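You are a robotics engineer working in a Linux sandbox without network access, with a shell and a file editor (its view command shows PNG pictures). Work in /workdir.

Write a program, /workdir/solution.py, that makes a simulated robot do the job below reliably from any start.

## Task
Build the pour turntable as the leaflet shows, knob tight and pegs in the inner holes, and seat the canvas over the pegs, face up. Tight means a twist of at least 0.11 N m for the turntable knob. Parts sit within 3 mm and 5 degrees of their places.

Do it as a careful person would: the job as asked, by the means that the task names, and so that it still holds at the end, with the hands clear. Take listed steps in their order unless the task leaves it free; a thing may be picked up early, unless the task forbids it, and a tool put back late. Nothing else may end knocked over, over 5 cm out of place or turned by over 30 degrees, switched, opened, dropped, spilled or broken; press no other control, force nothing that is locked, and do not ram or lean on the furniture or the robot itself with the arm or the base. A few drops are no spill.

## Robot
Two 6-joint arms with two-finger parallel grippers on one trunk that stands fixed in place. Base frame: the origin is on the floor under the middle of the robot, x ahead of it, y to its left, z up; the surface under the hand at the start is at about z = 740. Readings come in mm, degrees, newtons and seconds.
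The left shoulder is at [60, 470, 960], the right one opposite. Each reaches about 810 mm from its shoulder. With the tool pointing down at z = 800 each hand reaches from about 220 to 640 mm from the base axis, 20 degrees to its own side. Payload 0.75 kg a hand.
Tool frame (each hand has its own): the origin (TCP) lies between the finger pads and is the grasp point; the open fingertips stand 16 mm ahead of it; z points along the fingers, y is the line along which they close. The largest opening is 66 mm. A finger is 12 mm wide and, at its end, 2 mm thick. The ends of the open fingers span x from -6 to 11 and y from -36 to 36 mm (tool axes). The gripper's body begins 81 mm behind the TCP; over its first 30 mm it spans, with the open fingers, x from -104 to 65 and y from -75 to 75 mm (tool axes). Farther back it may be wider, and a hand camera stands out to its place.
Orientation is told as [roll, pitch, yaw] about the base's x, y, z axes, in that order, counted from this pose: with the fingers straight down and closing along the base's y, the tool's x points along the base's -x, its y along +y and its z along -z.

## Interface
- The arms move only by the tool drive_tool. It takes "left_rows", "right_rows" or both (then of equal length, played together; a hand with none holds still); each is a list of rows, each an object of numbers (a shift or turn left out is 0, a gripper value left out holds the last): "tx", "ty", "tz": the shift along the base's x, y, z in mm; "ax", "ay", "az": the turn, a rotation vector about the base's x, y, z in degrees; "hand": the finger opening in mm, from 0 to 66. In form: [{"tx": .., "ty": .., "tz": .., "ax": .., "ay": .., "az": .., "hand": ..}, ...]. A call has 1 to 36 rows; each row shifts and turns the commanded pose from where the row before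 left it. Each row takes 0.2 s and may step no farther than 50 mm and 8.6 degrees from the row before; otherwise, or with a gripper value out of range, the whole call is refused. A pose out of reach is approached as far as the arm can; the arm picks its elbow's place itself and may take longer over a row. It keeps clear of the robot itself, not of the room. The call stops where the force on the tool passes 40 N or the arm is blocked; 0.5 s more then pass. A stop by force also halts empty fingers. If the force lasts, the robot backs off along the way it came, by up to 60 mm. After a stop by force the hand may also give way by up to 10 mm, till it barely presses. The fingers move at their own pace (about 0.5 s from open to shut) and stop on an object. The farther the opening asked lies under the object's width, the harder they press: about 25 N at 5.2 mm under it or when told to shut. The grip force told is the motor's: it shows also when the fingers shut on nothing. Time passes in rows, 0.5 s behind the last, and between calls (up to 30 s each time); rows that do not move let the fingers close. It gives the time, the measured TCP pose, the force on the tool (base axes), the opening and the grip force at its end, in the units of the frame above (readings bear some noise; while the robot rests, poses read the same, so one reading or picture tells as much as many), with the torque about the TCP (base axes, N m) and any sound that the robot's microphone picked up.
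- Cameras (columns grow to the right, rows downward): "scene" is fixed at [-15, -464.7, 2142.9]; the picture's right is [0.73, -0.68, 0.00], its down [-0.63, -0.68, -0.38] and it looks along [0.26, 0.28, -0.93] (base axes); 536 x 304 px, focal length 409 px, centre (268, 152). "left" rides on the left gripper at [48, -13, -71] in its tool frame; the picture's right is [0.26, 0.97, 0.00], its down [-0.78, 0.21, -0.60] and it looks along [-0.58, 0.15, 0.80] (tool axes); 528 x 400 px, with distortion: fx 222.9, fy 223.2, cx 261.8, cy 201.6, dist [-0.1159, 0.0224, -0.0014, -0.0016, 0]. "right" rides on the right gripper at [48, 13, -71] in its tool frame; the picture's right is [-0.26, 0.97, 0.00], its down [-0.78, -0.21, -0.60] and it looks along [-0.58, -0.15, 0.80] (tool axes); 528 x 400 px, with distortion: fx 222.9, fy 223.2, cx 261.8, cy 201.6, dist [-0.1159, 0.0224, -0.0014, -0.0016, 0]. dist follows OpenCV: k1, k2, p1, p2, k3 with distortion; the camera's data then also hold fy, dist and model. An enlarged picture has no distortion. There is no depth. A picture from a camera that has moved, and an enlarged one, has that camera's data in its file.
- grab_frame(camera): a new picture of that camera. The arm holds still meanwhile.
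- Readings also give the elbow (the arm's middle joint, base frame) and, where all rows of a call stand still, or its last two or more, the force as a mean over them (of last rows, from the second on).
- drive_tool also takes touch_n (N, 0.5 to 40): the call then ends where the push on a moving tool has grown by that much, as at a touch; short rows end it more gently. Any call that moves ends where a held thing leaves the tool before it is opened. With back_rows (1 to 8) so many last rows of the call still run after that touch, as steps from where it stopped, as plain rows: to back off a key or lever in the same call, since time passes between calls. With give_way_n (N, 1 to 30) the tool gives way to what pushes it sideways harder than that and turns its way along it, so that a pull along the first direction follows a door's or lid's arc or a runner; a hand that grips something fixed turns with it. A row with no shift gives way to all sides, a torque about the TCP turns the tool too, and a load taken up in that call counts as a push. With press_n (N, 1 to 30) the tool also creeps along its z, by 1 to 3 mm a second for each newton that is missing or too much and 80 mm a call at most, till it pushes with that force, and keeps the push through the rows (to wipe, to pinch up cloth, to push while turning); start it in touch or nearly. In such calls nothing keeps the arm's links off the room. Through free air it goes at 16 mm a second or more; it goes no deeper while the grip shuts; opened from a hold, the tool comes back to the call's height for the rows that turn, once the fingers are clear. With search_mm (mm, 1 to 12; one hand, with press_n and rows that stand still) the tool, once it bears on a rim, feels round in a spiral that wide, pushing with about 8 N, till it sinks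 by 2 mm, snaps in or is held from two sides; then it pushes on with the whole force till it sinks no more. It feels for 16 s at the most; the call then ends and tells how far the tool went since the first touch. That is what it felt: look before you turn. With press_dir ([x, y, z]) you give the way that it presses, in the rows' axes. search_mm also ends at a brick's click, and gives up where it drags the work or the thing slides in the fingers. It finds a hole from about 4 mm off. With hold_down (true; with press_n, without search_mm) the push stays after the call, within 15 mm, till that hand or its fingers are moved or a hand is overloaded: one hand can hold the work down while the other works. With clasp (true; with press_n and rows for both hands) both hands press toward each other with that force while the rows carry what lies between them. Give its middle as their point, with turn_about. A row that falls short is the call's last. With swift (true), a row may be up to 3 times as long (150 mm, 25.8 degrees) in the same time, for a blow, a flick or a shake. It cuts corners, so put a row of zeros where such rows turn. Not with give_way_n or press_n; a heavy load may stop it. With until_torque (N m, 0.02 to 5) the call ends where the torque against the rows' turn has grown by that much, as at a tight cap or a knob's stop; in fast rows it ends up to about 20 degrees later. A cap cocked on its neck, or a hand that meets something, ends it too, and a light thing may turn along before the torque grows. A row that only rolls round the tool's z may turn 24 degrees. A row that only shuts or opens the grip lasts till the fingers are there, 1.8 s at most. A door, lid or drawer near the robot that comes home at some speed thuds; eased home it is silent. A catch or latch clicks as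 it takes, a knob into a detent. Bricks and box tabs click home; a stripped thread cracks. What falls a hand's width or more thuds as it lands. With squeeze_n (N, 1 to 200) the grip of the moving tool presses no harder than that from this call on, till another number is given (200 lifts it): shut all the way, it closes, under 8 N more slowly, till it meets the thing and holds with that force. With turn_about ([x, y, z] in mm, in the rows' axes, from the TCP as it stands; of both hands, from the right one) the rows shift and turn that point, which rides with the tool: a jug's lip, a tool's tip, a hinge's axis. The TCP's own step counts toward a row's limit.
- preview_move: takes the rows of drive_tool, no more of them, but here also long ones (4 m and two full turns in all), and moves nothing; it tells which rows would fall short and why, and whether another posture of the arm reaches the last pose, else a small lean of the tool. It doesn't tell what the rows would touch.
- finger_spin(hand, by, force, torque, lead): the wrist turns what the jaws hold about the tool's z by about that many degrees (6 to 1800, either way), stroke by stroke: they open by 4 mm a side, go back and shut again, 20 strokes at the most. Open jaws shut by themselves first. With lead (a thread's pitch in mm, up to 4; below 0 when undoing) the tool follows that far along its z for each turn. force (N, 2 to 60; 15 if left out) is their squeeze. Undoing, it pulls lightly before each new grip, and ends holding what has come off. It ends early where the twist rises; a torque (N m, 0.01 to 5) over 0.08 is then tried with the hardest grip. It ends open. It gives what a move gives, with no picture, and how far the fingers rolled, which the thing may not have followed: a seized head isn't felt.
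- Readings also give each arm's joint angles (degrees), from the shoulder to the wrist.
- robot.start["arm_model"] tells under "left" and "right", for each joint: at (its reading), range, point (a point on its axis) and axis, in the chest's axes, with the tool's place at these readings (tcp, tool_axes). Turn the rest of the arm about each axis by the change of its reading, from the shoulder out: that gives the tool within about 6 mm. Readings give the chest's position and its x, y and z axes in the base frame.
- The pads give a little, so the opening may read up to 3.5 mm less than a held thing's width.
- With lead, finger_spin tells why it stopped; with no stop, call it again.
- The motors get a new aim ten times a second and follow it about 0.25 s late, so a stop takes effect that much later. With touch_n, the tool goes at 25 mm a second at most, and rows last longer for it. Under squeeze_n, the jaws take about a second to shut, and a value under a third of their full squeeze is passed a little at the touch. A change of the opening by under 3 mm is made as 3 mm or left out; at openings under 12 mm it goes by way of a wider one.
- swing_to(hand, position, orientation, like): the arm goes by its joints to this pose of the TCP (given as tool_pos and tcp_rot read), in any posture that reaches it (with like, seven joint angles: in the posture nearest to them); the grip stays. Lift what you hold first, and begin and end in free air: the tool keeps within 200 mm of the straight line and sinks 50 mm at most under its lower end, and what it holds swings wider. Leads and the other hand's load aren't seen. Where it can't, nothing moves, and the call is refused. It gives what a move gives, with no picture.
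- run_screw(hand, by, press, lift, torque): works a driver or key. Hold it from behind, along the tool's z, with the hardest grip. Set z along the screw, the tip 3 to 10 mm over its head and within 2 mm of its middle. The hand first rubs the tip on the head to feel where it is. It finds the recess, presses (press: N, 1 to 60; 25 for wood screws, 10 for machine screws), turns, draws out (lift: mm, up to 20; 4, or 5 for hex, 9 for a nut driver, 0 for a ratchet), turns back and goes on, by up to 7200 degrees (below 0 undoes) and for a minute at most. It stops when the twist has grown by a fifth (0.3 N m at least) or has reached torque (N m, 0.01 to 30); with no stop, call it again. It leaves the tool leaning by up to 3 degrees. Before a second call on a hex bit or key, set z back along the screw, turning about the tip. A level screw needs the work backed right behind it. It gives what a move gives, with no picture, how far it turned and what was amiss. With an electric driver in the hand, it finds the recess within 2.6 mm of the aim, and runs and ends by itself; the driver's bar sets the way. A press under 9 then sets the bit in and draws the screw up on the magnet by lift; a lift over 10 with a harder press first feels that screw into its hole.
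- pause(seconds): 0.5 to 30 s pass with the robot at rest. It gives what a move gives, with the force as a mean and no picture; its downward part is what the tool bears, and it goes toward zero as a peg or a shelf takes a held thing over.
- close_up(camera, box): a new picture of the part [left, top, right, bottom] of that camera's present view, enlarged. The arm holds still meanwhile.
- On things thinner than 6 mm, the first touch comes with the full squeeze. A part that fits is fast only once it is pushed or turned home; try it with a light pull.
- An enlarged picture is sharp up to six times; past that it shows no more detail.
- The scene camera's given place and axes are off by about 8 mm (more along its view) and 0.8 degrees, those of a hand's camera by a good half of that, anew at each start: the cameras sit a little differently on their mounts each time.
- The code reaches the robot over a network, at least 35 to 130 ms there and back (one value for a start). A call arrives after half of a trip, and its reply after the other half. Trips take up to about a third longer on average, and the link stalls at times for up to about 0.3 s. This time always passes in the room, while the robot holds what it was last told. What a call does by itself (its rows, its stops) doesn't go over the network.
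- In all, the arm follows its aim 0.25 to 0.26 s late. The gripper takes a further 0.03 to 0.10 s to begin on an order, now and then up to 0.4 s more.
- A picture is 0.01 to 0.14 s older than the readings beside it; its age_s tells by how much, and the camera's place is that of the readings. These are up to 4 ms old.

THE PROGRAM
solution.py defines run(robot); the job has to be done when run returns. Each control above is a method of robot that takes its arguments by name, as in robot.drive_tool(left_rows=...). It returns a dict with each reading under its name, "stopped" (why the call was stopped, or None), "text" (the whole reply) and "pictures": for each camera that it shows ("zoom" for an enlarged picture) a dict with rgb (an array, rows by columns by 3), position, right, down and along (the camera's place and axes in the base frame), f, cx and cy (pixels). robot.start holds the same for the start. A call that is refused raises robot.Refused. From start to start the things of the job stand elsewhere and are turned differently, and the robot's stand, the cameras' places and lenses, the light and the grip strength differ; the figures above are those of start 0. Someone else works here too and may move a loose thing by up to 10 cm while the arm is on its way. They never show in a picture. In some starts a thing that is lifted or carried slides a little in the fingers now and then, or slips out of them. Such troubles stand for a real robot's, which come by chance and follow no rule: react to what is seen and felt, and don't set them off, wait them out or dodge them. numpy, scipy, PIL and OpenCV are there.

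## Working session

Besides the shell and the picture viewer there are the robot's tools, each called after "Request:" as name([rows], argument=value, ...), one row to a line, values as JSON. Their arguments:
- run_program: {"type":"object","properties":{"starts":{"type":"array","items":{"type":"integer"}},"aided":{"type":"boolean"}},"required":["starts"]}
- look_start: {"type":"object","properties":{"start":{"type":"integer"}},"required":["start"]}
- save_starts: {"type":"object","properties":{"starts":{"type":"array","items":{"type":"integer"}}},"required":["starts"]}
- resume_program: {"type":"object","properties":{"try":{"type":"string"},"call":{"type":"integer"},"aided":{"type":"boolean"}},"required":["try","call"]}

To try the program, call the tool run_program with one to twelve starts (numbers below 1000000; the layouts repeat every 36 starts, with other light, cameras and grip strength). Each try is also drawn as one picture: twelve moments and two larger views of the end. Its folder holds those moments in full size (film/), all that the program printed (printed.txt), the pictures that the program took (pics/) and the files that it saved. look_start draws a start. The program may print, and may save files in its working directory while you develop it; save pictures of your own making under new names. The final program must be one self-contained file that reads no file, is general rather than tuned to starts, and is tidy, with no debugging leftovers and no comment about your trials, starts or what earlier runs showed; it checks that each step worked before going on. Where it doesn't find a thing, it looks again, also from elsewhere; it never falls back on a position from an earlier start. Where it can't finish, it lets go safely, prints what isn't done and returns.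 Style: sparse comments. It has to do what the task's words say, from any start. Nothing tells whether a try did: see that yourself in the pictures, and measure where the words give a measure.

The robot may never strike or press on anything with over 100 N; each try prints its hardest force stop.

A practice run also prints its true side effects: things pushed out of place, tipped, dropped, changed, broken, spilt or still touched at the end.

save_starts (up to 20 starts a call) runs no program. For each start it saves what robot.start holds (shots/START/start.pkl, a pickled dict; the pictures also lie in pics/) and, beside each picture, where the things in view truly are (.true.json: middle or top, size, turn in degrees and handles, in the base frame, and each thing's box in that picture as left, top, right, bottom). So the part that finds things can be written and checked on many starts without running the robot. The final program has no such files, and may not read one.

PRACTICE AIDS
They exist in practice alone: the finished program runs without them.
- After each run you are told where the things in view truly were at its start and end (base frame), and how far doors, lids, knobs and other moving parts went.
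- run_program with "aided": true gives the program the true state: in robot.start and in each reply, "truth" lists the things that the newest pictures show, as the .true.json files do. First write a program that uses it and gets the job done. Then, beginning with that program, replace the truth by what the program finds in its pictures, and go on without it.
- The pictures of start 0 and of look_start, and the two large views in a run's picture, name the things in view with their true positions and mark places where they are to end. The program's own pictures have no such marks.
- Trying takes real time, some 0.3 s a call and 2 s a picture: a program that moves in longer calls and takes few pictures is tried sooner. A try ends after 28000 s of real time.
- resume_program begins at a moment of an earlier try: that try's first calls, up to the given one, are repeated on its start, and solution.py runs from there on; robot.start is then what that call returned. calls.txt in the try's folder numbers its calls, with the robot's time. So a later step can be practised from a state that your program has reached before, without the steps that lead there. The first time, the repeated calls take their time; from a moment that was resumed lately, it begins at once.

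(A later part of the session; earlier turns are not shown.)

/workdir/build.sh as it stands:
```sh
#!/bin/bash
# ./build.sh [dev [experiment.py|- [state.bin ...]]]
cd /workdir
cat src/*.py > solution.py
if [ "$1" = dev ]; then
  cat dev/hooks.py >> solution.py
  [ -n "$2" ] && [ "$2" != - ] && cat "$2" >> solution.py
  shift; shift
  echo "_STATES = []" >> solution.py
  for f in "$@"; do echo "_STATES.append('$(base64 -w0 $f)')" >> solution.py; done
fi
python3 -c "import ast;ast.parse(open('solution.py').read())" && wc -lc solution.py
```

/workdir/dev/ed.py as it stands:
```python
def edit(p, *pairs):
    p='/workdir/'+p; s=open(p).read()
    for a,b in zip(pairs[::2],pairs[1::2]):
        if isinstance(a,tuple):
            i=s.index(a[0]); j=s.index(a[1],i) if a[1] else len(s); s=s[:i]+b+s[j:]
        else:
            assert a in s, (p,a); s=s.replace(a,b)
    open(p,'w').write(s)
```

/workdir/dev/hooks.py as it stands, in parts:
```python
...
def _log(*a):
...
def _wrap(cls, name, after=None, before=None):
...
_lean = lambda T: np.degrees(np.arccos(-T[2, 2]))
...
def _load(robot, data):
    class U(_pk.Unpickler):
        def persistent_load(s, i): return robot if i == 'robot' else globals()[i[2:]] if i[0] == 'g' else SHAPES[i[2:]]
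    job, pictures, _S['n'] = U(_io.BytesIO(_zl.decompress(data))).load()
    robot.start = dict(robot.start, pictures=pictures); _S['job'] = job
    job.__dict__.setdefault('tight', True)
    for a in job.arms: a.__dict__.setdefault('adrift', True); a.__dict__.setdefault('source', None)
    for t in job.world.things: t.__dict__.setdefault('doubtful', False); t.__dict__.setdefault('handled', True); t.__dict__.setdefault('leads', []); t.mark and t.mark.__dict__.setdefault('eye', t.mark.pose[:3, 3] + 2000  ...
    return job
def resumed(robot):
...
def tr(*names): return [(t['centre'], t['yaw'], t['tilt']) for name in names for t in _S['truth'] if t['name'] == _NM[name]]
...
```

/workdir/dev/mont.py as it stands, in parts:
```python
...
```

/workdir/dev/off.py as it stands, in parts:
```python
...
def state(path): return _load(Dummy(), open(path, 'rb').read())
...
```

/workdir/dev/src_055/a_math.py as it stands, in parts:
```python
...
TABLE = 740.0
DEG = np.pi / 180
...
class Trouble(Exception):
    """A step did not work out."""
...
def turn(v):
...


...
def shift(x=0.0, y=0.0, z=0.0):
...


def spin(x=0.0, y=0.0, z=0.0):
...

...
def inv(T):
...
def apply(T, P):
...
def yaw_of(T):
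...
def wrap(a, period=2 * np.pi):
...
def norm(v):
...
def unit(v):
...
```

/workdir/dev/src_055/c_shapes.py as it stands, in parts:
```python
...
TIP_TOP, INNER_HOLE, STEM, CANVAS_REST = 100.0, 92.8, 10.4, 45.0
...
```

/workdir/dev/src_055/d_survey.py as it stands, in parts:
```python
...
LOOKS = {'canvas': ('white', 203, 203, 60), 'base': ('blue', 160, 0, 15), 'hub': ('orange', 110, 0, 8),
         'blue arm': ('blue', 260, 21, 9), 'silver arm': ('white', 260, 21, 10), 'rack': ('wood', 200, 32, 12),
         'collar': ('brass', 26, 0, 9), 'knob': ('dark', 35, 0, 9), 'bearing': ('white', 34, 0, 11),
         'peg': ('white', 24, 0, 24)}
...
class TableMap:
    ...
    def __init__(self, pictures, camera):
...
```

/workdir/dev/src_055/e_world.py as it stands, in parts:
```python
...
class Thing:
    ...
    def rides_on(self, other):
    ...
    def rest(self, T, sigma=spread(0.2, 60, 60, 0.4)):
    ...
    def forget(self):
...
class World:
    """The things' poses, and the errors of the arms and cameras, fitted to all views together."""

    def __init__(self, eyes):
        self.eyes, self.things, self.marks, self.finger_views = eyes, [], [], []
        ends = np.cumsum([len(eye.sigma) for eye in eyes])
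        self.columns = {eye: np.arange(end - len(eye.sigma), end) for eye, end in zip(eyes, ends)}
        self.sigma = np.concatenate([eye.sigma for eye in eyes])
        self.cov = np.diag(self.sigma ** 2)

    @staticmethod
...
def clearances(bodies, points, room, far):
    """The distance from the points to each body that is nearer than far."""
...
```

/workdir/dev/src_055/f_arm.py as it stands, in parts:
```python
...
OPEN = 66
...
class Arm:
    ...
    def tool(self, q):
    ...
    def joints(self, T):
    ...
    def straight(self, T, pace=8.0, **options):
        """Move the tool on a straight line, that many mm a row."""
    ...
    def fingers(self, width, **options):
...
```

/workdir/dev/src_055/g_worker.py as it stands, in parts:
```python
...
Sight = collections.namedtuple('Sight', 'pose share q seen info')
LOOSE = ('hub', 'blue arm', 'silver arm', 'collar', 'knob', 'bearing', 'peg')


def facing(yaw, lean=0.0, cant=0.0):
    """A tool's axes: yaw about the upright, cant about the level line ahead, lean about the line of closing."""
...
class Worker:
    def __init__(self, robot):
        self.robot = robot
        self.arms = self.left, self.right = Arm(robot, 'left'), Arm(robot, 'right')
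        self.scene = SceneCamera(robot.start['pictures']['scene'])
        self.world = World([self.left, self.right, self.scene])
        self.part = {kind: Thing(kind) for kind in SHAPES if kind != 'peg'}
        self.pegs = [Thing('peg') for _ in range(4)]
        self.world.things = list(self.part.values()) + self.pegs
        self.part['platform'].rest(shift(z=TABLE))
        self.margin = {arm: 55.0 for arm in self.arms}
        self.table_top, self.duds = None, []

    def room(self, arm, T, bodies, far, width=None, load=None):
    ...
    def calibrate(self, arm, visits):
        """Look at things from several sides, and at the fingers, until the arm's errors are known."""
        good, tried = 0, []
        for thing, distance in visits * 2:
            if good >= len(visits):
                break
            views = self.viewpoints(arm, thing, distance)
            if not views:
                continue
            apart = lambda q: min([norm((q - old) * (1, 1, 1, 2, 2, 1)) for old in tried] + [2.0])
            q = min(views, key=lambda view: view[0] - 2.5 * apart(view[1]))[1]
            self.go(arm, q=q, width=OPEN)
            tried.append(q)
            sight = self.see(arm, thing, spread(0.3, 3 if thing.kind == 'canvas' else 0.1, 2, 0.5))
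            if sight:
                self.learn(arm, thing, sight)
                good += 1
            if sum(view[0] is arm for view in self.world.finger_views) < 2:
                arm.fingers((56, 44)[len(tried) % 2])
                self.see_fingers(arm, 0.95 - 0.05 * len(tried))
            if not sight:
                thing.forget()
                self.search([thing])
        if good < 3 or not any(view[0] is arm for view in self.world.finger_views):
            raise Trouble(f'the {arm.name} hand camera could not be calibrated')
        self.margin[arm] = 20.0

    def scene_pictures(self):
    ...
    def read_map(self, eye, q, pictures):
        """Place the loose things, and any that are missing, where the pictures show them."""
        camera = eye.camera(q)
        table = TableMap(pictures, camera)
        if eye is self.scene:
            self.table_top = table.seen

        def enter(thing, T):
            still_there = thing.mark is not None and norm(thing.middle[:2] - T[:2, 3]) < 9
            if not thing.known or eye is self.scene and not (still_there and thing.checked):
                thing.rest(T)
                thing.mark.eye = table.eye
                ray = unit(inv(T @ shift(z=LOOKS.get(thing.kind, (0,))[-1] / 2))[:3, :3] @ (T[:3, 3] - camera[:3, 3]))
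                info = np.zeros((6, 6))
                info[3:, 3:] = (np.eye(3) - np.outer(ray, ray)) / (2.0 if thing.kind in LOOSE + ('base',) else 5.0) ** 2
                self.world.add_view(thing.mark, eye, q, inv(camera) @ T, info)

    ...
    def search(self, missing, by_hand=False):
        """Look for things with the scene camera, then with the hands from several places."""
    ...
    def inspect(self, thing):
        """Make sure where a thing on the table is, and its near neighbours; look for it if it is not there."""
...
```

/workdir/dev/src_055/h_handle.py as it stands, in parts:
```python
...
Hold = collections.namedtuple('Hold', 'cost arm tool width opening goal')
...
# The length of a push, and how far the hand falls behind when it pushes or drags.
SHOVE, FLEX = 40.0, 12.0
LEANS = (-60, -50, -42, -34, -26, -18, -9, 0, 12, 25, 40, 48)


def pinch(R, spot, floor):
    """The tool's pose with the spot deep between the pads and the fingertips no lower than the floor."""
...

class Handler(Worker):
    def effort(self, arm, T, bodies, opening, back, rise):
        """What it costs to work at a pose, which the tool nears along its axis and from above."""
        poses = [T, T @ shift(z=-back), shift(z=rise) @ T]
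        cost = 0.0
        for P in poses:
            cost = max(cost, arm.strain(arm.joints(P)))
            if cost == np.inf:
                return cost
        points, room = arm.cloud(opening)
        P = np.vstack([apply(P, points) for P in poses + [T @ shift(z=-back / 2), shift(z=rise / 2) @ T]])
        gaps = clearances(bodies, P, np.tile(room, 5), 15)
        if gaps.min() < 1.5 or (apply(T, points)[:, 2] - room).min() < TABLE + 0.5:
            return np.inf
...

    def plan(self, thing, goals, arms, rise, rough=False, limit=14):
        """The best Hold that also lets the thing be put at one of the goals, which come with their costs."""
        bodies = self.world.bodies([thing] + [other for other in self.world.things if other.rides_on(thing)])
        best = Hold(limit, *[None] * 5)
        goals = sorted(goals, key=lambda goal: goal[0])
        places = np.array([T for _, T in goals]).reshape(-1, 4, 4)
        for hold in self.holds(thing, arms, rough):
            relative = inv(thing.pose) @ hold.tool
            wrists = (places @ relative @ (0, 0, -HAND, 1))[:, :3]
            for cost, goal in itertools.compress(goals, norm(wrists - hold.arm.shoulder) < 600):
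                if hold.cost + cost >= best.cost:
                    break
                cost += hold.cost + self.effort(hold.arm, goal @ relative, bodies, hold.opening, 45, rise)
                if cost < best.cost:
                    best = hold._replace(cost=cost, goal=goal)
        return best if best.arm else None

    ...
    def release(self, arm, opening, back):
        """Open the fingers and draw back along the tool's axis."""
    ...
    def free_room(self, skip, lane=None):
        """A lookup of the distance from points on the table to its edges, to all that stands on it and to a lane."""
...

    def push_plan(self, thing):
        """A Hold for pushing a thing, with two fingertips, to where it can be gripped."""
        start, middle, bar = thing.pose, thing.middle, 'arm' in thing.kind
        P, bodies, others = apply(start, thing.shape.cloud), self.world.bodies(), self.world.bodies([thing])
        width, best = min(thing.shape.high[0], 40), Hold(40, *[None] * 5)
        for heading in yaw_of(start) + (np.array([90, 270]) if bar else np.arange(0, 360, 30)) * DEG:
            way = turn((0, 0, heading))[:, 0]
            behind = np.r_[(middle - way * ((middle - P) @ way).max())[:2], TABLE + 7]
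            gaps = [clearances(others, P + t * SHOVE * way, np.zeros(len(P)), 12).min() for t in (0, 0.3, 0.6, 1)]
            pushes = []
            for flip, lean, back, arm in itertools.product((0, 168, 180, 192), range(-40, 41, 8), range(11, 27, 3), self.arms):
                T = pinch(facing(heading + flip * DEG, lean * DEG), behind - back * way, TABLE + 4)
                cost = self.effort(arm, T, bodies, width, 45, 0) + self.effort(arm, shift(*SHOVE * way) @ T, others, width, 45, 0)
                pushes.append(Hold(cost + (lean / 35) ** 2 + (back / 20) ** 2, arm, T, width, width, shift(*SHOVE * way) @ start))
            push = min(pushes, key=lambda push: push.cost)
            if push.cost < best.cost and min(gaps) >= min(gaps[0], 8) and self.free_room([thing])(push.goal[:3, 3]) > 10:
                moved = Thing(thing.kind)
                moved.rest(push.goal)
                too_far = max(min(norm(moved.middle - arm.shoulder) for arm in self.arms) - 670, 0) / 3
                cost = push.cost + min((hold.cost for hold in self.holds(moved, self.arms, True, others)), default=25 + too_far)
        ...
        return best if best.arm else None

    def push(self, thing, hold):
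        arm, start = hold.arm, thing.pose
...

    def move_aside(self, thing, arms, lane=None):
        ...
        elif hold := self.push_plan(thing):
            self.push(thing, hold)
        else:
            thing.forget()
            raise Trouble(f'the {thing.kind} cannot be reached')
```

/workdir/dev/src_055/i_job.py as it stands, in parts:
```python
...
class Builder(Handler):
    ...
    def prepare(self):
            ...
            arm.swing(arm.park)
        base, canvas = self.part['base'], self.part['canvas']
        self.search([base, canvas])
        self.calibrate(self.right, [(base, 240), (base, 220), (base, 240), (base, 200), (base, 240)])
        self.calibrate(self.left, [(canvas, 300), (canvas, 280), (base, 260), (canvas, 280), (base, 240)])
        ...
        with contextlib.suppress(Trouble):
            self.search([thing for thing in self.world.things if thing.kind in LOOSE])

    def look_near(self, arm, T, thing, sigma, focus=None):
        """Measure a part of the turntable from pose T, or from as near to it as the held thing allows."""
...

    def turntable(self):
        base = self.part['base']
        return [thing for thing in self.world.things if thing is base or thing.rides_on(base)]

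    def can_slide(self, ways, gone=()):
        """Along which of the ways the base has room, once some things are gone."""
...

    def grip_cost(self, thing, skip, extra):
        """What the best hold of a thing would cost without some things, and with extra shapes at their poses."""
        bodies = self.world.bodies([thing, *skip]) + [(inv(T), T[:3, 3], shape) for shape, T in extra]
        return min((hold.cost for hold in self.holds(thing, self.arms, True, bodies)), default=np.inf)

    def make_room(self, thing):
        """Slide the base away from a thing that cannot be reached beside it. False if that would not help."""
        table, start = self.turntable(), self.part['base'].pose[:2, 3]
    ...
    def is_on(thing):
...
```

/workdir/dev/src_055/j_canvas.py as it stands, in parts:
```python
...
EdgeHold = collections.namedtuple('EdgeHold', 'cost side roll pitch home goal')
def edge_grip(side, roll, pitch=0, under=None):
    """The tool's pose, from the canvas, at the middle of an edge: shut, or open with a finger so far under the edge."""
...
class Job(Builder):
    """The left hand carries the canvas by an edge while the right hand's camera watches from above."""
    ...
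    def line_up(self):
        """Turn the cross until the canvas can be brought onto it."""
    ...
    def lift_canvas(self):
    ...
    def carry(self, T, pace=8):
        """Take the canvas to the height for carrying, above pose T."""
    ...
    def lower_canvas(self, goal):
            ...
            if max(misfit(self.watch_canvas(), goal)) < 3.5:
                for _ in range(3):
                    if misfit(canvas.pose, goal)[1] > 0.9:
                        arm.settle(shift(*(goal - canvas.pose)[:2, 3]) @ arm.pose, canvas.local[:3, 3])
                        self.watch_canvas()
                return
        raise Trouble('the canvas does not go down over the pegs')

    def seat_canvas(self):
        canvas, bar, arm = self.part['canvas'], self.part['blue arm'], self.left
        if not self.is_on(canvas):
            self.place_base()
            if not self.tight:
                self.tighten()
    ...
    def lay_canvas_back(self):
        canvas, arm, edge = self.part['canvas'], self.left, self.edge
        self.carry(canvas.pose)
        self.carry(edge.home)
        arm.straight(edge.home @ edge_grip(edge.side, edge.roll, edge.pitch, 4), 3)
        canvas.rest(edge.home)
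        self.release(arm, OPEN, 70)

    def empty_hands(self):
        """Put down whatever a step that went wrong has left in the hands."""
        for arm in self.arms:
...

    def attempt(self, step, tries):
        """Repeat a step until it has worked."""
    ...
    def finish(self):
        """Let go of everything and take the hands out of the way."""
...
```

View /tmp/m.png

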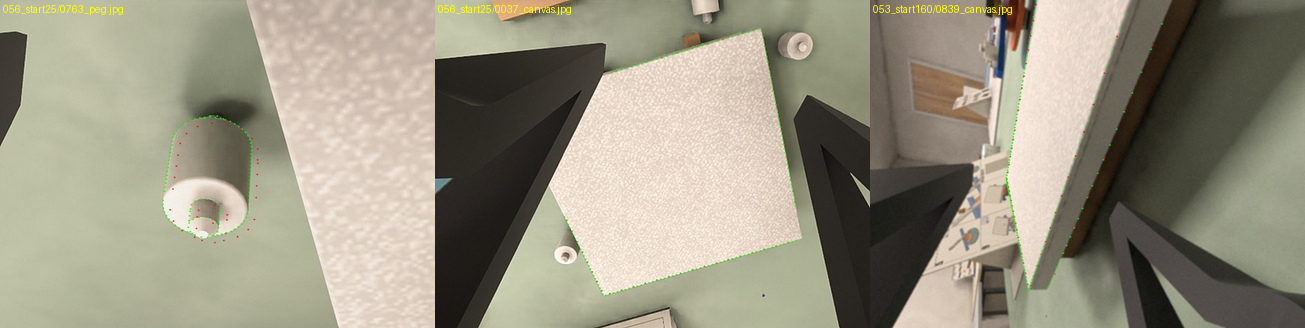

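```bash
cd /workdir && python3 - <<'E'
exec(open('/workdir/dev/ed.py').read())
edit('src/e_world.py',
"""        self.eyes, self.things, self.marks, self.finger_views = eyes, [], [], []
        ends = np.cumsum([len(eye.sigma) for eye in eyes])
        self.columns = {eye: np.arange(end - len(eye.sigma), end) for eye, end in zip(eyes, ends)}
        self.sigma = np.concatenate([eye.sigma for eye in eyes])
        self.cov = np.diag(self.sigma ** 2)
""",
"""        self.eyes, self.things = eyes, things
        ends = np.cumsum([len(eye.sigma) for eye in eyes])
        self.columns = {eye: np.arange(end - len(eye.sigma), end) for eye, end in zip(eyes, ends)}
        self.sigma = np.concatenate([eye.sigma for eye in eyes])
        self.clear()

    def clear(self):
        \"\"\"Forget all that has been seen.\"\"\"
        self.marks, self.finger_views, self.cov = [], [], np.diag(self.sigma ** 2)
        for eye in self.eyes:
            eye.errors = np.zeros(len(eye.sigma))
        for thing in self.things:
            if thing.kind != 'platform':
                thing.forget()
""",
"    def __init__(self, eyes):\n", "    def __init__(self, eyes, things):\n")
edit('src/g_worker.py',
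"""        self.world = World([self.left, self.right, self.scene])
""", "",
"""        self.world.things = list(self.part.values()) + self.pegs
""", """        self.world = World([self.left, self.right, self.scene], list(self.part.values()) + self.pegs)
""",
"""        self.margin = {arm: 55.0 for arm in self.arms}
        self.table_top, self.duds = None, []
""",
"""        self.margin = dict.fromkeys(self.arms, WIDE_BERTH)
        self.table_top, self.duds, self.bearings = None, [], {}
""",
"""LOOSE = ('hub', 'blue arm', 'silver arm', 'collar', 'knob', 'bearing', 'peg')
""",
"""LOOSE = ('hub', 'blue arm', 'silver arm', 'collar', 'knob', 'bearing', 'peg')
# The room that a hand keeps on its way, before and after it is calibrated.
WIDE_BERTH, BERTH = 55.0, 20.0
""",
"        self.margin[arm] = 20.0\n", "        self.margin[arm] = BERTH\n",
"""            still_there = thing.mark is not None""",
"""            if eye is self.scene:
                self.bearings[thing] = unit(apply(inv(camera) @ T, (0, 0, LOOKS.get(thing.kind, (0,))[-1])))
            still_there = thing.mark is not None""")
edit('src/i_job.py',
"""        base, canvas = self.part['base'], self.part['canvas']
        self.search([base, canvas])
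        self.calibrate(self.right,""",
"""        for _ in range(3):
            if self.look_over():
                break

    def look_over(self):
        \"\"\"Calibrate both arms and find everything. False if a landmark has been moved meanwhile.\"\"\"
        base, canvas = self.part['base'], self.part['canvas']
        self.world.clear()
        self.margin, self.bearings = dict.fromkeys(self.arms, WIDE_BERTH), {}
        self.search([base, canvas])
        before, self.bearings = self.bearings, {}
        self.calibrate(self.right,""",
"""            self.search([thing for thing in self.world.things if thing.kind in LOOSE])
""",
"""            self.search([thing for thing in self.world.things if thing.kind in LOOSE])
        return all(norm(self.bearings.get(thing, 0) - before[thing]) < 0.3 * DEG for thing in (base, canvas) if thing in before)
""")
edit('src/h_handle.py',
"""        else:
            thing.forget()
            raise Trouble(f'the {thing.kind} cannot be reached')
""",
"""        elif not self.uncover(thing):
            thing.forget()
            raise Trouble(f'the {thing.kind} cannot be reached')

    def uncover(self, thing):
        \"\"\"Shift what keeps the hands from a thing. False if there is no such way.\"\"\"
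        return False
""")
edit('src/j_canvas.py',
"""    def empty_hands(self):
""",
"""    def uncover(self, thing):
        \"\"\"Lay the canvas off centre on its battens, away from a thing that cannot be reached beside it.\"\"\"
        canvas, battens = self.part['canvas'], self.part['battens']
        skip = [canvas, *self.turntable()]
        cramped = lambda T: self.grip_cost(thing, skip, [(canvas.shape, T)])
        if not canvas.mark or self.grip_cost(thing, skip, []) > 20:
            return False
        self.inspect(canvas)
        bodies, room, yaw = self.world.bodies([canvas]), self.free_room([canvas, battens]), yaw_of(canvas.pose)
        clear = lambda T: room(apply(T, canvas.shape.cloud)).min()
        reach = lambda T, grip: self.effort(self.left, T @ edge_grip(*grip, 4), bodies, OPEN, 70, 0)
        grips = list(itertools.product(range(0, 360, 90), (-90, 90), (14, 20)))
        wanted, best = min(cramped(canvas.pose) - 3, 25), EdgeHold(50, *[None] * 5)
        for near, far in itertools.product(range(-45, 46, 15), repeat=2):
            slant = wrap((far - near) / (2 * canvas.shape.high[0]) - yaw, np.pi / 2)
            home = battens.pose @ shift(y=(near + far) / 2, z=CANVAS_REST) @ spin(z=yaw + slant)
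            if abs(far - near) <= 45 and clear(home) >= min(25, clear(canvas.pose) - 2) and (cost := cramped(home)) < wanted:
                holds = [EdgeHold(cost + max(reach(canvas.pose, grip), reach(home, grip)), *grip, home, None) for grip in grips]
                best = min(best, *holds, key=lambda hold: hold.cost)
        if best.home is None:
            return False
        self.edge = best
        self.lift_canvas()
        self.lay_canvas_back()
        self.inspect(canvas)
        return True

    def empty_hands(self):
""")
E
grep -n "^LOOKS" -A14 src/d_survey.py
cat >> dev/hooks.py <<'E'
_wrap(Job, 'uncover', lambda s, r, t: f"-> {r} " + (f"{s.edge[:4]} {s.edge.home[:3, 3]} {yaw_of(s.edge.home) / DEG:.0f} {tr('canvas')}" if r else ''), lambda s, t: t.kind)
_look_over = Job.look_over
def _look_over2(s):
    seen = []; search = s.search
    def search2(*a, **k):
        try: return search(*a, **k)
        finally: seen.append(dict(s.bearings))
    s.search = search2
    try: r = _look_over(s)
    finally: del s.search
    _log('look_over', r, [round(float(norm(seen[-1].get(t, 0) - seen[0].get(t, 0)) / DEG), 2) for t in (s.part['base'], s.part['canvas'])]); return r
Job.look_over = _look_over2
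E
sed -i "s/    job.__dict__.setdefault('tight', True)/    job.__dict__.setdefault('tight', True); job.__dict__.setdefault('bearings', {})/" dev/hooks.py
cat > dev/t63.py <<'E'
exec(open('/workdir/dev/off.py').read())
job = state('/workdir/runs/056_start25/state_0759.bin')
peg = [p for p in job.pegs if not job.is_on(p)][0]
job.inspect=lambda t: None; job.lift_canvas=lambda: None; job.lay_canvas_back=lambda: None
for xy in ((627,77),(640,80),(600,82),(650,340),(660,338)):
    peg.rest(shift(*xy,TABLE)); peg.checked=True
    t=time.time(); print(xy, job.grip_cost(peg, job.turntable(), [])); job.uncover(peg); print(time.time()-t)
E
python3 dev/t63.py; cat dev/x13.py
```

```text
10:LOOKS = {'canvas': ('white', 203, 203, 60), 'base': ('blue', 160, 0, 15), 'hub': ('orange', 110, 0, 8),
11-         'blue arm': ('blue', 260, 21, 9), 'silver arm': ('white', 260, 21, 10), 'rack': ('wood', 200, 32, 12),
12-         'collar': ('brass', 26, 0, 9), 'knob': ('dark', 35, 0, 9), 'bearing': ('white', 34, 0, 11),
13-         'peg': ('white', 24, 0, 24)}
14-
15-
16-def tones(rgb):
17-    """Colour and brightness against the table's, or None where no table shows."""
18-    log = np.log(cv2.GaussianBlur(rgb.astype(np.float32), (0, 0), 0.8) + 3)
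19-    red, blue, light = log[..., 0] - log[..., 1], log[..., 2] - log[..., 1], log.max(2)
20-    table = (np.abs(red + blue + 0.26) < 0.14) & (np.abs(red + 0.03) < 0.2) & (light > 4)
21-    if table.mean() < 0.05:
22-        return None
23-    out = np.dstack([red, blue, light])
24-    return out - np.median(out[table], axis=0)
(627, 77) inf
 759 uncover peg
 759 uncover -> True (np.float64(3.071690617096094), 270, -90, 20) [563.3 254.8 785. ] 0 []
5.718655109405518
(640, 80) inf
 759 uncover peg
 759 uncover -> True (np.float64(5.99489477793875), 270, -90, 20) [563.3 247.3 785. ] 4 []
5.258021831512451
(600, 82) inf
 759 uncover peg
 759 uncover -> True (np.float64(2.076453338080114), 270, -90, 20) [563.3 254.8 785. ] 0 []
6.527275323867798
(650, 340) 0.8528136739515034
 759 uncover peg
 759 uncover -> False 
7.69867467880249
(660, 338) 1.021244444885637
 759 uncover peg
 759 uncover -> False 
7.6469550132751465
def experiment(robot):
    job = resumed(robot); job.tight = job.is_on(job.part['knob'])
    if job.tight:
        peg = next(p for p in job.pegs if not job.is_on(p))
        job.inspect(peg); _log('make_room', job.make_room(peg))
        job.attempt(job.set_pegs, 6); job.attempt(job.seat_canvas, 3)
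    else:
        job.attempt(functools.partial(job.stack, 'hub'), 3)
    job.finish()
```

```bash
cd /workdir && python3 - <<'E'
exec(open('/workdir/dev/ed.py').read())
edit('src/j_canvas.py',
"""        for near, far in itertools.product(range(-45, 46, 15), repeat=2):
            slant = wrap((far - near) / (2 * canvas.shape.high[0]) - yaw, np.pi / 2)
            home = battens.pose @ shift(y=(near + far) / 2, z=CANVAS_REST) @ spin(z=yaw + slant)
            if abs(far - near) <= 45 and clear(home) >= min(25, clear(canvas.pose) - 2) and (cost := cramped(home)) < wanted:
""",
"""        for offset, slant in itertools.product(range(-32, 33, 16), range(-10, 11, 5)):
            home = battens.pose @ shift(y=offset, z=CANVAS_REST) @ spin(z=yaw + wrap(slant * DEG - yaw, np.pi / 2))
            if clear(home) >= min(25, clear(canvas.pose) - 2) and (cost := cramped(home)) < wanted:
""")
E
sed -i 's/for xy in .*/for xy in ((627,77),(640,80),(600,82),(660,80)):/' dev/t63.py; python3 dev/t63.py | grep -v "uncover peg"
cat > dev/x14.py <<'E'
def experiment(robot):
    job = resumed(robot)
    job.attempt(job.set_pegs, 6); job.attempt(job.seat_canvas, 3)
    job.finish()
E
./build.sh dev dev/x14.py runs/056_start25/state_0759.bin; sed -n 757,761p runs/056_start25/calls.txt | cut -c1-100
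```

```text
(627, 77) inf
 759 uncover -> True (np.float64(5.579221564641211), 270, -90, 20) [563.3 241.8 785. ] 10 []
3.9091603755950928
(640, 80) inf
 759 uncover -> True (np.float64(7.761725468116627), 270, -90, 20) [563.3 241.8 785. ] 10 []
3.8781678676605225
(600, 82) inf
 759 uncover -> True (np.float64(2.4492322268228404), 270, -90, 20) [563.3 241.8 785. ] -5 []
4.942919969558716
(660, 80) inf
 759 uncover -> False 
3.4155871868133545
  2648 213360 solution.py
757 1012.3 s drive_tool
758 1012.4 s close_up
759 1012.6 s close_up
760 1014.2 s drive_tool
761 1018.0 s drive_tool
```

Request:
resume_program(try="runs/056_start25", call=759, aided=true)

```text
start 25: the program ran to its end; ended at 1471 s after 291 calls; force stops 0; side effects: none; picture: runs/057_start25/film.png
truly, at the start (base frame, mm): turntable base middle [491.0, -18.0, 790.0], turned 178.0 degrees; thrust bearing middle [511.0, -434.0, 746.0], turned -120.0 degrees; turntable hub middle [671.0, -123.0, 756.0], turned -5.0 degrees; blue turntable arm middle [377.0, -372.0, 746.0], turned -99.0 degrees; silver turntable arm middle [438.0, -487.0, 746.0], turned 88.0 degrees; brass collar middle [555.0, -294.0, 746.0], turned -31.0 degrees; canvas peg middle [490.0, 349.0, 762.0], turned 119.0 degrees; canvas peg middle [429.0, 281.0, 751.0], turned -96.0 degrees; canvas peg middle [385.0, 185.0, 767.0], turned -90.0 degrees; canvas peg middle [627.0, 77.0, 762.0], turned -171.0 degrees; class canvas middle [565.0, 210.0, 793.0], turned -90.0 degrees; turntable knob middle [580.0, -573.0, 747.0], turned 128.0 degrees
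truly, at the end (base frame, mm): turntable base middle [442.0, -73.0, 790.0], turned 179.0 degrees; turntable hub middle [442.0, -73.0, 797.0], turned -147.0 degrees; blue turntable arm middle [442.0, -73.0, 813.0], turned 124.0 degrees; silver turntable arm middle [442.0, -73.0, 813.0], turned -148.0 degrees; brass collar middle [442.0, -73.0, 825.0], turned -131.0 degrees; canvas peg middle [520.0, -24.0, 830.0], turned 52.0 degrees; canvas peg middle [391.0, 3.0, 831.0], turned 161.0 degrees; canvas peg middle [494.0, -149.0, 831.0], turned 120.0 degrees; canvas peg middle [364.0, -122.0, 830.0], turned 158.0 degrees; class canvas middle [575.0, 289.0, 786.0], turned -85.0 degrees; turntable knob middle [442.0, -73.0, 839.0], turned -38.0 degrees
Trying again: the canvas could not be made out.
Trying again: the canvas could not be made out.
Trying again: the canvas could not be made out.
Trouble('the canvas could not be made out')
```

```bash
cd /workdir && grep -v "plan peg none" runs/057_start25/log.txt | cut -c1-230 | sed -n 1,30p; grep -n "canvas" runs/057_start25/log.txt | cut -c1-150 | tail -12 | head -6; python3 dev/mont.py /tmp/m.png 4 0.42 $(ls runs/057_start25/ov/*canvas.jpg | head -8)
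```

```text
 759 resumed 2.5588040478228478
 759 attempt set_pegs t=0 real=0
 759  set_peg 
 759   inspect peg
 762    swing left
 763    see l peg share 0.93 n 108 d 224 off 2.7 err [-1.  -0.9  2. ] tilt 0.3/0
 763    learn peg [627.   75.6 740.2] err [ 0.1 -1.3  0.2] tilt 0.1/0
 763   make_room peg
 763   make_room -> False
 763   move_aside peg
 763    uncover peg
 763     inspect canvas
 765      see l canvas share 0.94 n 172 d 274 off 0.1 err [-0.  -1.8  0.4] yaw -0.3 tilt 0.1/0
 765      learn canvas [565.  208.2 785. ] err [-0.  -1.8  0.5] yaw -0.3 tilt 0.0/0
 767     see l canvas share 0.97 n 176 d 268 off 1.4 err [-0.5 -1.6  1.8] yaw -0.0 tilt 0.6/0
 767     learn canvas [564.6 208.2 785.1] err [-0.4 -1.7  0.6] yaw -0.2 tilt 0.1/0
 769     see l canvas share 0.94 n 162 d 221 off 0.7 err [ 0.2 -2.   0.3] yaw -0.2 tilt 0.4/0
 769     learn canvas [564.4 208.3 785.1] err [-0.6 -1.7  0.6] yaw -0.2 tilt 0.2/0
 786     creep -> -0.5 n 17 entry: lat 2.1 1.2 0.9 ang 0.2 F0 1.3 after: maxlat 1.2 maxFxy 8.3 maxF 0.0 end F 1.9 1.7 1.6
 792     TEXT ["left hand out of reach, approached as far as the arm can: row 1 (row 1: the arm can't take that pose from this posture; short by 0.0 mm and 3.0 degrees)"]
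 793     inspect canvas
 795      swing left
 796      see l canvas share 0.27 n 169 d 267 off 30.9 FAILED
 798      see l canvas share 0.32 n 171 d 283 off 27.9 FAILED
 805      read_map base[441, -75] canv[569, 279] rack[382, 208] leaf[758, -61] peg[627, 76]
 807      see l canvas share 0.36 n 160 d 277 off 5.8 FAILED
 809      see l canvas share 0.37 n 184 d 265 off 11.1 FAILED
 812      read_map base[441, -75] canv[580, 272] rack[382, 208] leaf[758, -61] peg[627, 76]
 815      see l canvas share 0.18 n 170 d 274 off 13.6 FAILED
 817      see l canvas share 0.19 n 206 d 253 off 27.0 FAILED
106:1016   see l canvas share 0.16 n 175 d 278 off 12.3 FAILED
107:1018   see l canvas share 0.28 n 174 d 274 off 14.5 FAILED
108:1018   TROUBLE the canvas could not be made out
109:1018  inspect canvas
112:1028   see l canvas share 0.51 n 171 d 276 off 6.9 FAILED
113:1030   see l canvas share 0.24 n 174 d 272 off 1.7 FAILED
```

View /tmp/m.png

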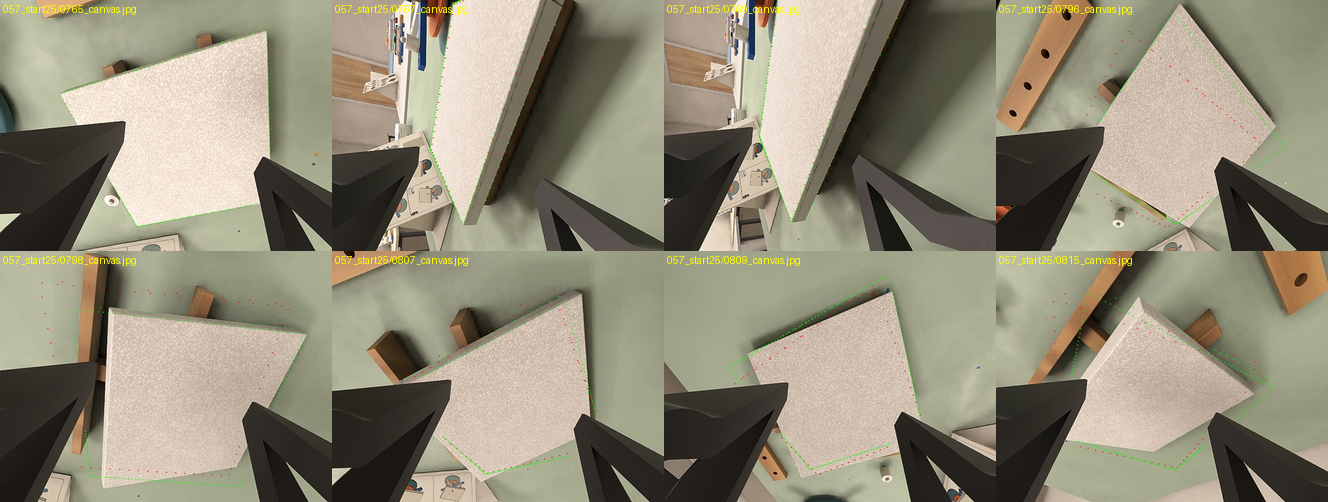

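```bash
cd /workdir && cp dev/src_055/j_canvas.py src/j_canvas.py && cp dev/src_055/h_handle.py src/h_handle.py && python3 - <<'E'
exec(open('/workdir/dev/ed.py').read())
s=open('src/h_handle.py').read()
a=s.index("    def push_plan(self, thing):"); b=s.index("    def push(self, thing, hold):")
s=s[:a]+'''    def shove(self, thing, heading, length):
        """The best Hold for pushing a thing that far with two fingertips. Its cost is infinite if the way is blocked."""
        way, middle, P = turn((0, 0, heading))[:, 0], thing.middle, apply(thing.pose, thing.shape.cloud)
        support = [self.part['battens']] * (thing.kind == 'canvas')
        bodies, others, beside = (self.world.bodies(skip) for skip in ([], [thing], [thing, *support]))
        level, width, move = TABLE + CANVAS_REST * len(support), min(thing.shape.high[0], 40), shift(*length * way)
        behind = np.r_[(middle - way * ((middle - P) @ way).max())[:2], level + 7]
        gaps = [clearances(beside, P + t * length * way, np.zeros(len(P)), 12).min() for t in (0, 0.3, 0.6, 1)]
        pushes = [Hold(np.inf, *[None] * 5)]
        if min(gaps) >= min(gaps[0], 8):
            for flip, lean, back, arm in itertools.product((0, 168, 180, 192), range(-40, 41, 8), range(11, 27, 3), self.arms):
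                T = pinch(facing(heading + flip * DEG, lean * DEG), behind - back * way, level + 4)
                cost = self.effort(arm, T, bodies, width, 45, 0) + self.effort(arm, move @ T, others, width, 45, 0)
                pushes.append(Hold(cost + (lean / 35) ** 2 + (back / 20) ** 2, arm, T, width, width, move @ thing.pose))
        return min(pushes, key=lambda push: push.cost)

    def push_plan(self, thing):
        """A Hold for pushing a thing to where it can be gripped."""
        others, best = self.world.bodies([thing]), Hold(40, *[None] * 5)
        for heading in (90, 270) if 'arm' in thing.kind else range(0, 360, 30):
            push = self.shove(thing, yaw_of(thing.pose) + heading * DEG, SHOVE)
            if push.cost < best.cost and self.free_room([thing])(push.goal[:3, 3]) > 10:
                moved = Thing(thing.kind)
                moved.rest(push.goal)
                too_far = max(min(norm(moved.middle - arm.shoulder) for arm in self.arms) - 670, 0) / 3
                cost = push.cost + min((hold.cost for hold in self.holds(moved, self.arms, True, others)), default=25 + too_far)
                best = min(best, push._replace(cost=cost), key=lambda push: push.cost)
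        return best if best.arm else None

    def uncover_plan(self, thing):
        """A Hold for pushing the canvas aside on its battens, away from a thing that cannot be reached beside it."""
        canvas, skip = self.part['canvas'], [self.part['canvas'], *self.turntable()]
        if not canvas.mark or self.grip_cost(thing, skip, []) > 20:
            return None
        self.inspect(canvas)
        away = np.sign(canvas.middle[1] - thing.middle[1])
        length = OVERHANG - away * (canvas.middle[1] - self.part['battens'].middle[1])
        push = self.shove(canvas, away * np.pi / 2, length)
        if length > 8 and push.cost < 30 and self.grip_cost(thing, skip, [(canvas.shape, push.goal)]) < 25:
            return push
        return None

'''+s[b:]
open('src/h_handle.py','w').write(s)
edit('src/h_handle.py',
"""            self.push(thing, hold)
        else:
""",
"""            self.push(thing, hold)
        elif hold := self.uncover_plan(thing):
            self.push(self.part['canvas'], hold)
            self.inspect(self.part['canvas'])
        else:
""",
"""SHOVE, FLEX = 40.0, 12.0
""", """SHOVE, FLEX = 40.0, 12.0
# How far off the middle of its battens the canvas still lies safely.
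OVERHANG = 36.0
""",
"""    def plan(self, thing, goals, arms, rise, rough=False, limit=14):
""",
"""    def grip_cost(self, thing, skip, extra):
        \"\"\"What the best hold of a thing would cost without some things, and with extra shapes at their poses.\"\"\"
        bodies = self.world.bodies([thing, *skip]) + [(inv(T), T[:3, 3], shape) for shape, T in extra]
        return min((hold.cost for hold in self.holds(thing, self.arms, True, bodies)), default=np.inf)

    def plan(self, thing, goals, arms, rise, rough=False, limit=14):
""",
"""class Handler(Worker):
""",
"""class Handler(Worker):
    def turntable(self):
        base = self.part['base']
        return [thing for thing in self.world.things if thing is base or thing.rides_on(base)]

""")
edit('src/i_job.py',
"""    def grip_cost(self, thing, skip, extra):
        \"\"\"What the best hold of a thing would cost without some things, and with extra shapes at their poses.\"\"\"
        bodies = self.world.bodies([thing, *skip]) + [(inv(T), T[:3, 3], shape) for shape, T in extra]
        return min((hold.cost for hold in self.holds(thing, self.arms, True, bodies)), default=np.inf)

""", "",
"""    def turntable(self):
        base = self.part['base']
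        return [thing for thing in self.world.things if thing is base or thing.rides_on(base)]

""", "")
edit('src/j_canvas.py',
"""        self.carry(canvas.pose)
        self.carry(edge.home)
        arm.straight(edge.home @ edge_grip(edge.side, edge.roll, edge.pitch, 4), 3)
        canvas.rest(edge.home)
        self.release(arm, OPEN, 70)
""",
"""        home = shift(y=self.part['battens'].middle[1] - edge.home[1, 3]) @ edge.home
        self.carry(canvas.pose)
        self.carry(home)
        arm.straight(home @ edge_grip(edge.side, edge.roll, edge.pitch, 4), 3)
        canvas.rest(home)
        arm.held = None
        arm.fingers(OPEN)
        arm.straight(home @ edge_grip(edge.side, edge.roll, edge.pitch, 12), 5)
        arm.straight(arm.tool(arm.want) @ shift(z=-70), 7)
""")
h=open('dev/hooks.py').read()
i=h.index("_wrap(Job, 'uncover',"); j=h.index("\n",i)
h=h[:i]+"_wrap(Handler, 'uncover_plan', lambda s, r, t: f\"-> \" + (f\"{r.arm.name} cost {r.cost:.1f} lean {_lean(r.tool):.0f} at {r.tool[:3, 3]} q {r.arm.joints(r.tool) / DEG} goal {r.goal[:3, 3]}\" if r else 'none'), lambda s, t: t.kind)"+h[j:]
open('dev/hooks.py','w').write(h)
E
sed -i 's/job.uncover(peg)/job.uncover_plan(peg)/' dev/t63.py; python3 dev/t63.py | grep -v "uncover_plan peg"
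```

```text
(627, 77) inf
 759 uncover_plan -> left cost 4.2 lean 24 at [565.   85.2 807.5] q [-30.4  62.3  38.3 -23.1  68.   66.3] goal [565.  245.8 785. ]
0.9319190979003906
(640, 80) inf
 759 uncover_plan -> left cost 4.2 lean 24 at [565.   85.2 807.5] q [-30.4  62.3  38.3 -23.1  68.   66.3] goal [565.  245.8 785. ]
0.9160141944885254
(600, 82) inf
 759 uncover_plan -> left cost 4.9 lean 24 at [565.   85.2 807.5] q [-30.4  62.3  38.3 -23.1  68.   66.3] goal [565.  245.8 785. ]
1.119520664215088
(660, 80) inf
 759 uncover_plan -> none
0.8590495586395264
```

```bash
cd /workdir && cat > dev/x14.py <<'E'
def experiment(robot):
    job = resumed(robot)
    job.attempt(job.set_pegs, 6)
    canvas = job.part['canvas']
    job.inspect(canvas); _log('CANVAS before', tr('canvas')); job.edge = job.line_up(); _log('edge', job.edge[:4])
    job.lift_canvas(); job.lay_canvas_back(); job.inspect(canvas); _log('CANVAS laid back', tr('canvas'))
    job.attempt(job.seat_canvas, 3)
    job.finish()
E
./build.sh dev dev/x14.py runs/056_start25/state_0759.bin; grep -l "canvas is no longer" runs/*/log.txt | head
```

```text
  2650 213456 solution.py
```

Request:
resume_program(try="runs/056_start25", call=759, aided=true)

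```text
start 25: the program ran to its end; ended at 1312 s after 216 calls; force stops 0; side effects: none; picture: runs/058_start25/film.png
truly, at the start (base frame, mm): turntable base middle [491.0, -18.0, 790.0], turned 178.0 degrees; thrust bearing middle [511.0, -434.0, 746.0], turned -120.0 degrees; turntable hub middle [671.0, -123.0, 756.0], turned -5.0 degrees; blue turntable arm middle [377.0, -372.0, 746.0], turned -99.0 degrees; silver turntable arm middle [438.0, -487.0, 746.0], turned 88.0 degrees; brass collar middle [555.0, -294.0, 746.0], turned -31.0 degrees; canvas peg middle [490.0, 349.0, 762.0], turned 119.0 degrees; canvas peg middle [429.0, 281.0, 751.0], turned -96.0 degrees; canvas peg middle [385.0, 185.0, 767.0], turned -90.0 degrees; canvas peg middle [627.0, 77.0, 762.0], turned -171.0 degrees; class canvas middle [565.0, 210.0, 793.0], turned -90.0 degrees; turntable knob middle [580.0, -573.0, 747.0], turned 128.0 degrees
truly, at the end (base frame, mm): turntable base middle [442.0, -74.0, 790.0], turned 180.0 degrees; turntable hub middle [442.0, -75.0, 797.0], turned -144.0 degrees; blue turntable arm middle [443.0, -75.0, 813.0], turned 126.0 degrees; silver turntable arm middle [443.0, -75.0, 813.0], turned -146.0 degrees; brass collar middle [443.0, -74.0, 825.0], turned -125.0 degrees; canvas peg middle [497.0, -149.0, 831.0], turned 122.0 degrees; canvas peg middle [366.0, -126.0, 831.0], turned 162.0 degrees; class canvas middle [443.0, -76.0, 853.0], turned -100.0 degrees; turntable knob middle [442.0, -74.0, 839.0], turned -37.0 degrees
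```

```bash
cd /workdir && grep -v "plan peg none" runs/058_start25/log.txt | grep -i "canvas\|uncover\|push\|plan\|TROUBLE\|TEXT\|STOP\|edge\|seated\|turn_table" | cut -c1-200 | head -48
```

```text
 763    uncover_plan peg
 763     inspect canvas
 765      see l canvas share 0.94 n 171 d 274 off 0.4 err [-0.  -1.5  0.6] yaw -0.3 tilt 0.1/0
 765      learn canvas [565.  208.5 785. ] err [-0.  -1.5  0.5] yaw -0.3 tilt 0.0/0
 765    uncover_plan -> left cost 4.2 lean 24 at [565.   85.4 807.5] q [-30.4  62.2  38.5 -23.1  68.   66.3] goal [565.  245.8 785. ]
 765    push canvas 4.2 [565.  245.8 785. ]
 767     see l canvas share 0.97 n 70 d 115 off 1.2 err [-0.2 -0.3  0.6] yaw -0.3 tilt 0.2/0
 767     learn canvas [564.8 209.7 785. ] err [-0.2 -0.3  0.5] yaw -0.3 tilt 0.0/0
 789    inspect canvas
 792     see l canvas share 0.92 n 175 d 278 off 10.7 err [ 0.6 -1.5  0.3] yaw -0.3 tilt 0.1/0
 792     learn canvas [566.6 236.5 785. ] err [ 0.6 -1.4  0.5] yaw -0.3 tilt 0.1/0
 792   plan peg left cost 9.9 lean 34 open 33 q [-35.  63.  47.   4.  37.  -8.] -> [520. -26. 809.] q [-48.  53.  54.   8.  41. -15.]
 792   plan peg left cost 9.9 lean 34 open 33 q [-35.  63.  47.   4.  37.  -8.] -> [ 362. -123.  809.] q [-64.  50.  59.   4.  37.  -9.]
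 792   plan peg left cost 9.7 lean 34 open 41 q [-38.  65.  42.  18.  43. -33.] -> [462.  16. 809.] q [-39.  47.  65. -37.  55.  77.]
 792   plan peg left cost 9.7 lean 34 open 41 q [-38.  65.  42.  18.  43. -33.] -> [350. -53. 809.] q [-70.  46.  66.  35.  57. -79.]
 792   plan peg left cost 10.0 lean 34 open 33 q [-35.  63.  47.   4.  37.  -8.] -> [392.   4. 809.] q [-60.  34.  89.  33.  32. -57.]
 792   turn_table -90.0
 814   plan peg left cost 9.9 lean 34 open 33 q [-35.  63.  47.   4.  37.  -8.] -> [ 366. -130.  809.] q [-64.  52.  55.   7.  40. -13.]
 814   plan peg left cost 9.8 lean 34 open 41 q [-38.  65.  42.  18.  43. -33.] -> [350. -85. 809.] q [-71.  52.  54.  33.  61. -74.]
 814   plan peg left cost 9.6 lean 34 open 41 q [-38.  65.  42.  18.  43. -33.] -> [358. -38. 809.] q [-67.  40.  78.  35.  44. -69.]
 814   plan peg left cost 10.0 lean 34 open 33 q [-35.  63.  47.   4.  37.  -8.] -> [390.  -1. 809.] q [-61.  35.  86.  34.  35. -61.]
 814   plan peg left cost 9.7 lean 34 open 41 q [-38.  65.  42.  18.  43. -33.] -> [459.  14. 809.] q [-39.  45.  67. -37.  52.  75.]
 814   plan peg left cost 9.9 lean 34 open 33 q [-35.  63.  47.   4.  37.  -8.] -> [519. -25. 809.] q [-45.  52.  55.  -9.  40.  15.]
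 880   TEXT ["left hand out of reach, approached as far as the arm can: row 1 (row 1: the arm can't take that pose from this posture; short by 0.0 mm and 3.0 degrees)"]
 883 inspect canvas
 887  see l canvas share 0.92 n 169 d 270 off 0.8 err [ 0.3 -1.9  0.4] yaw -0.2 tilt 0.1/0
 887  learn canvas [566.3 237.1 785. ] err [ 0.3 -1.9  0.5] yaw -0.2 tilt 0.0/0
 887 CANVAS before [([566.0, 239.0, 793.0], -91.0, 0)]
 887 edge (np.float64(2.166602419139264), 270, -90, 14)
 889 see l canvas share 0.93 n 184 d 270 off 1.9 err [-0.5 -1.3  2.2] yaw -0.1 tilt 0.6/0
 889 learn canvas [565.7 237.2 785.2] err [-0.3 -1.8  0.7] yaw -0.2 tilt 0.1/0
 891 see l canvas share 0.98 n 166 d 226 off 1.2 err [ 0.7 -1.8  0. ] yaw -0.1 tilt 0.4/0
 891 learn canvas [565.3 237.4 785.1] err [-0.7 -1.6  0.6] yaw -0.2 tilt 0.2/0
 915 inspect canvas
 917  see l canvas share 0.91 n 177 d 270 off 3.9 err [-0.6 -1.3  0.7] yaw 0.1 tilt 0.1/0
 917  learn canvas [565.4 213.6 785. ] err [-0.6 -1.4  0.5] yaw 0.1 tilt 0.1/0
 917 CANVAS laid back [([566.0, 215.0, 793.0], -92.0, 0)]
 917 attempt seat_canvas t=1227 real=216
 917  inspect canvas
 919   see l canvas share 0.92 n 178 d 273 off 0.3 err [-0.7 -1.1  0.3] yaw 0.1 tilt 0.1/0
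 919   learn canvas [565.4 213.9 785. ] err [-0.6 -1.   0.5] yaw 0.1 tilt 0.0/0
 923  see l canvas share 0.98 n 182 d 272 off 1.3 err [-1.2 -2.2  0.4] yaw 0.2 tilt 0.3/0
 923  learn canvas [565.3 213.7 785. ] err [-0.7 -1.3  0.5] yaw 0.1 tilt 0.1/0
 925  see l canvas share 0.97 n 165 d 227 off 1.1 err [-0.  -2.   0.1] yaw 0.2 tilt 0.3/0
 925  learn canvas [565.2 213.7 784.9] err [-0.8 -1.3  0.4] yaw 0.2 tilt 0.1/0
 949  see r canvas share 0.83 n 129 d 236 off 2.4 err [-0.5 -2.  -1.4] yaw 0.7 tilt 0.8/1
 956  see r canvas share 0.84 n 135 d 241 off 0.3 err [-1.  -2.8 -1.4] yaw 0.8 tilt 0.5/0
 961  see r canvas share 0.84 n 138 d 249 off 0.3 err [-0.6 -2.1 -0.9] yaw 0.5 tilt 0.2/0
```

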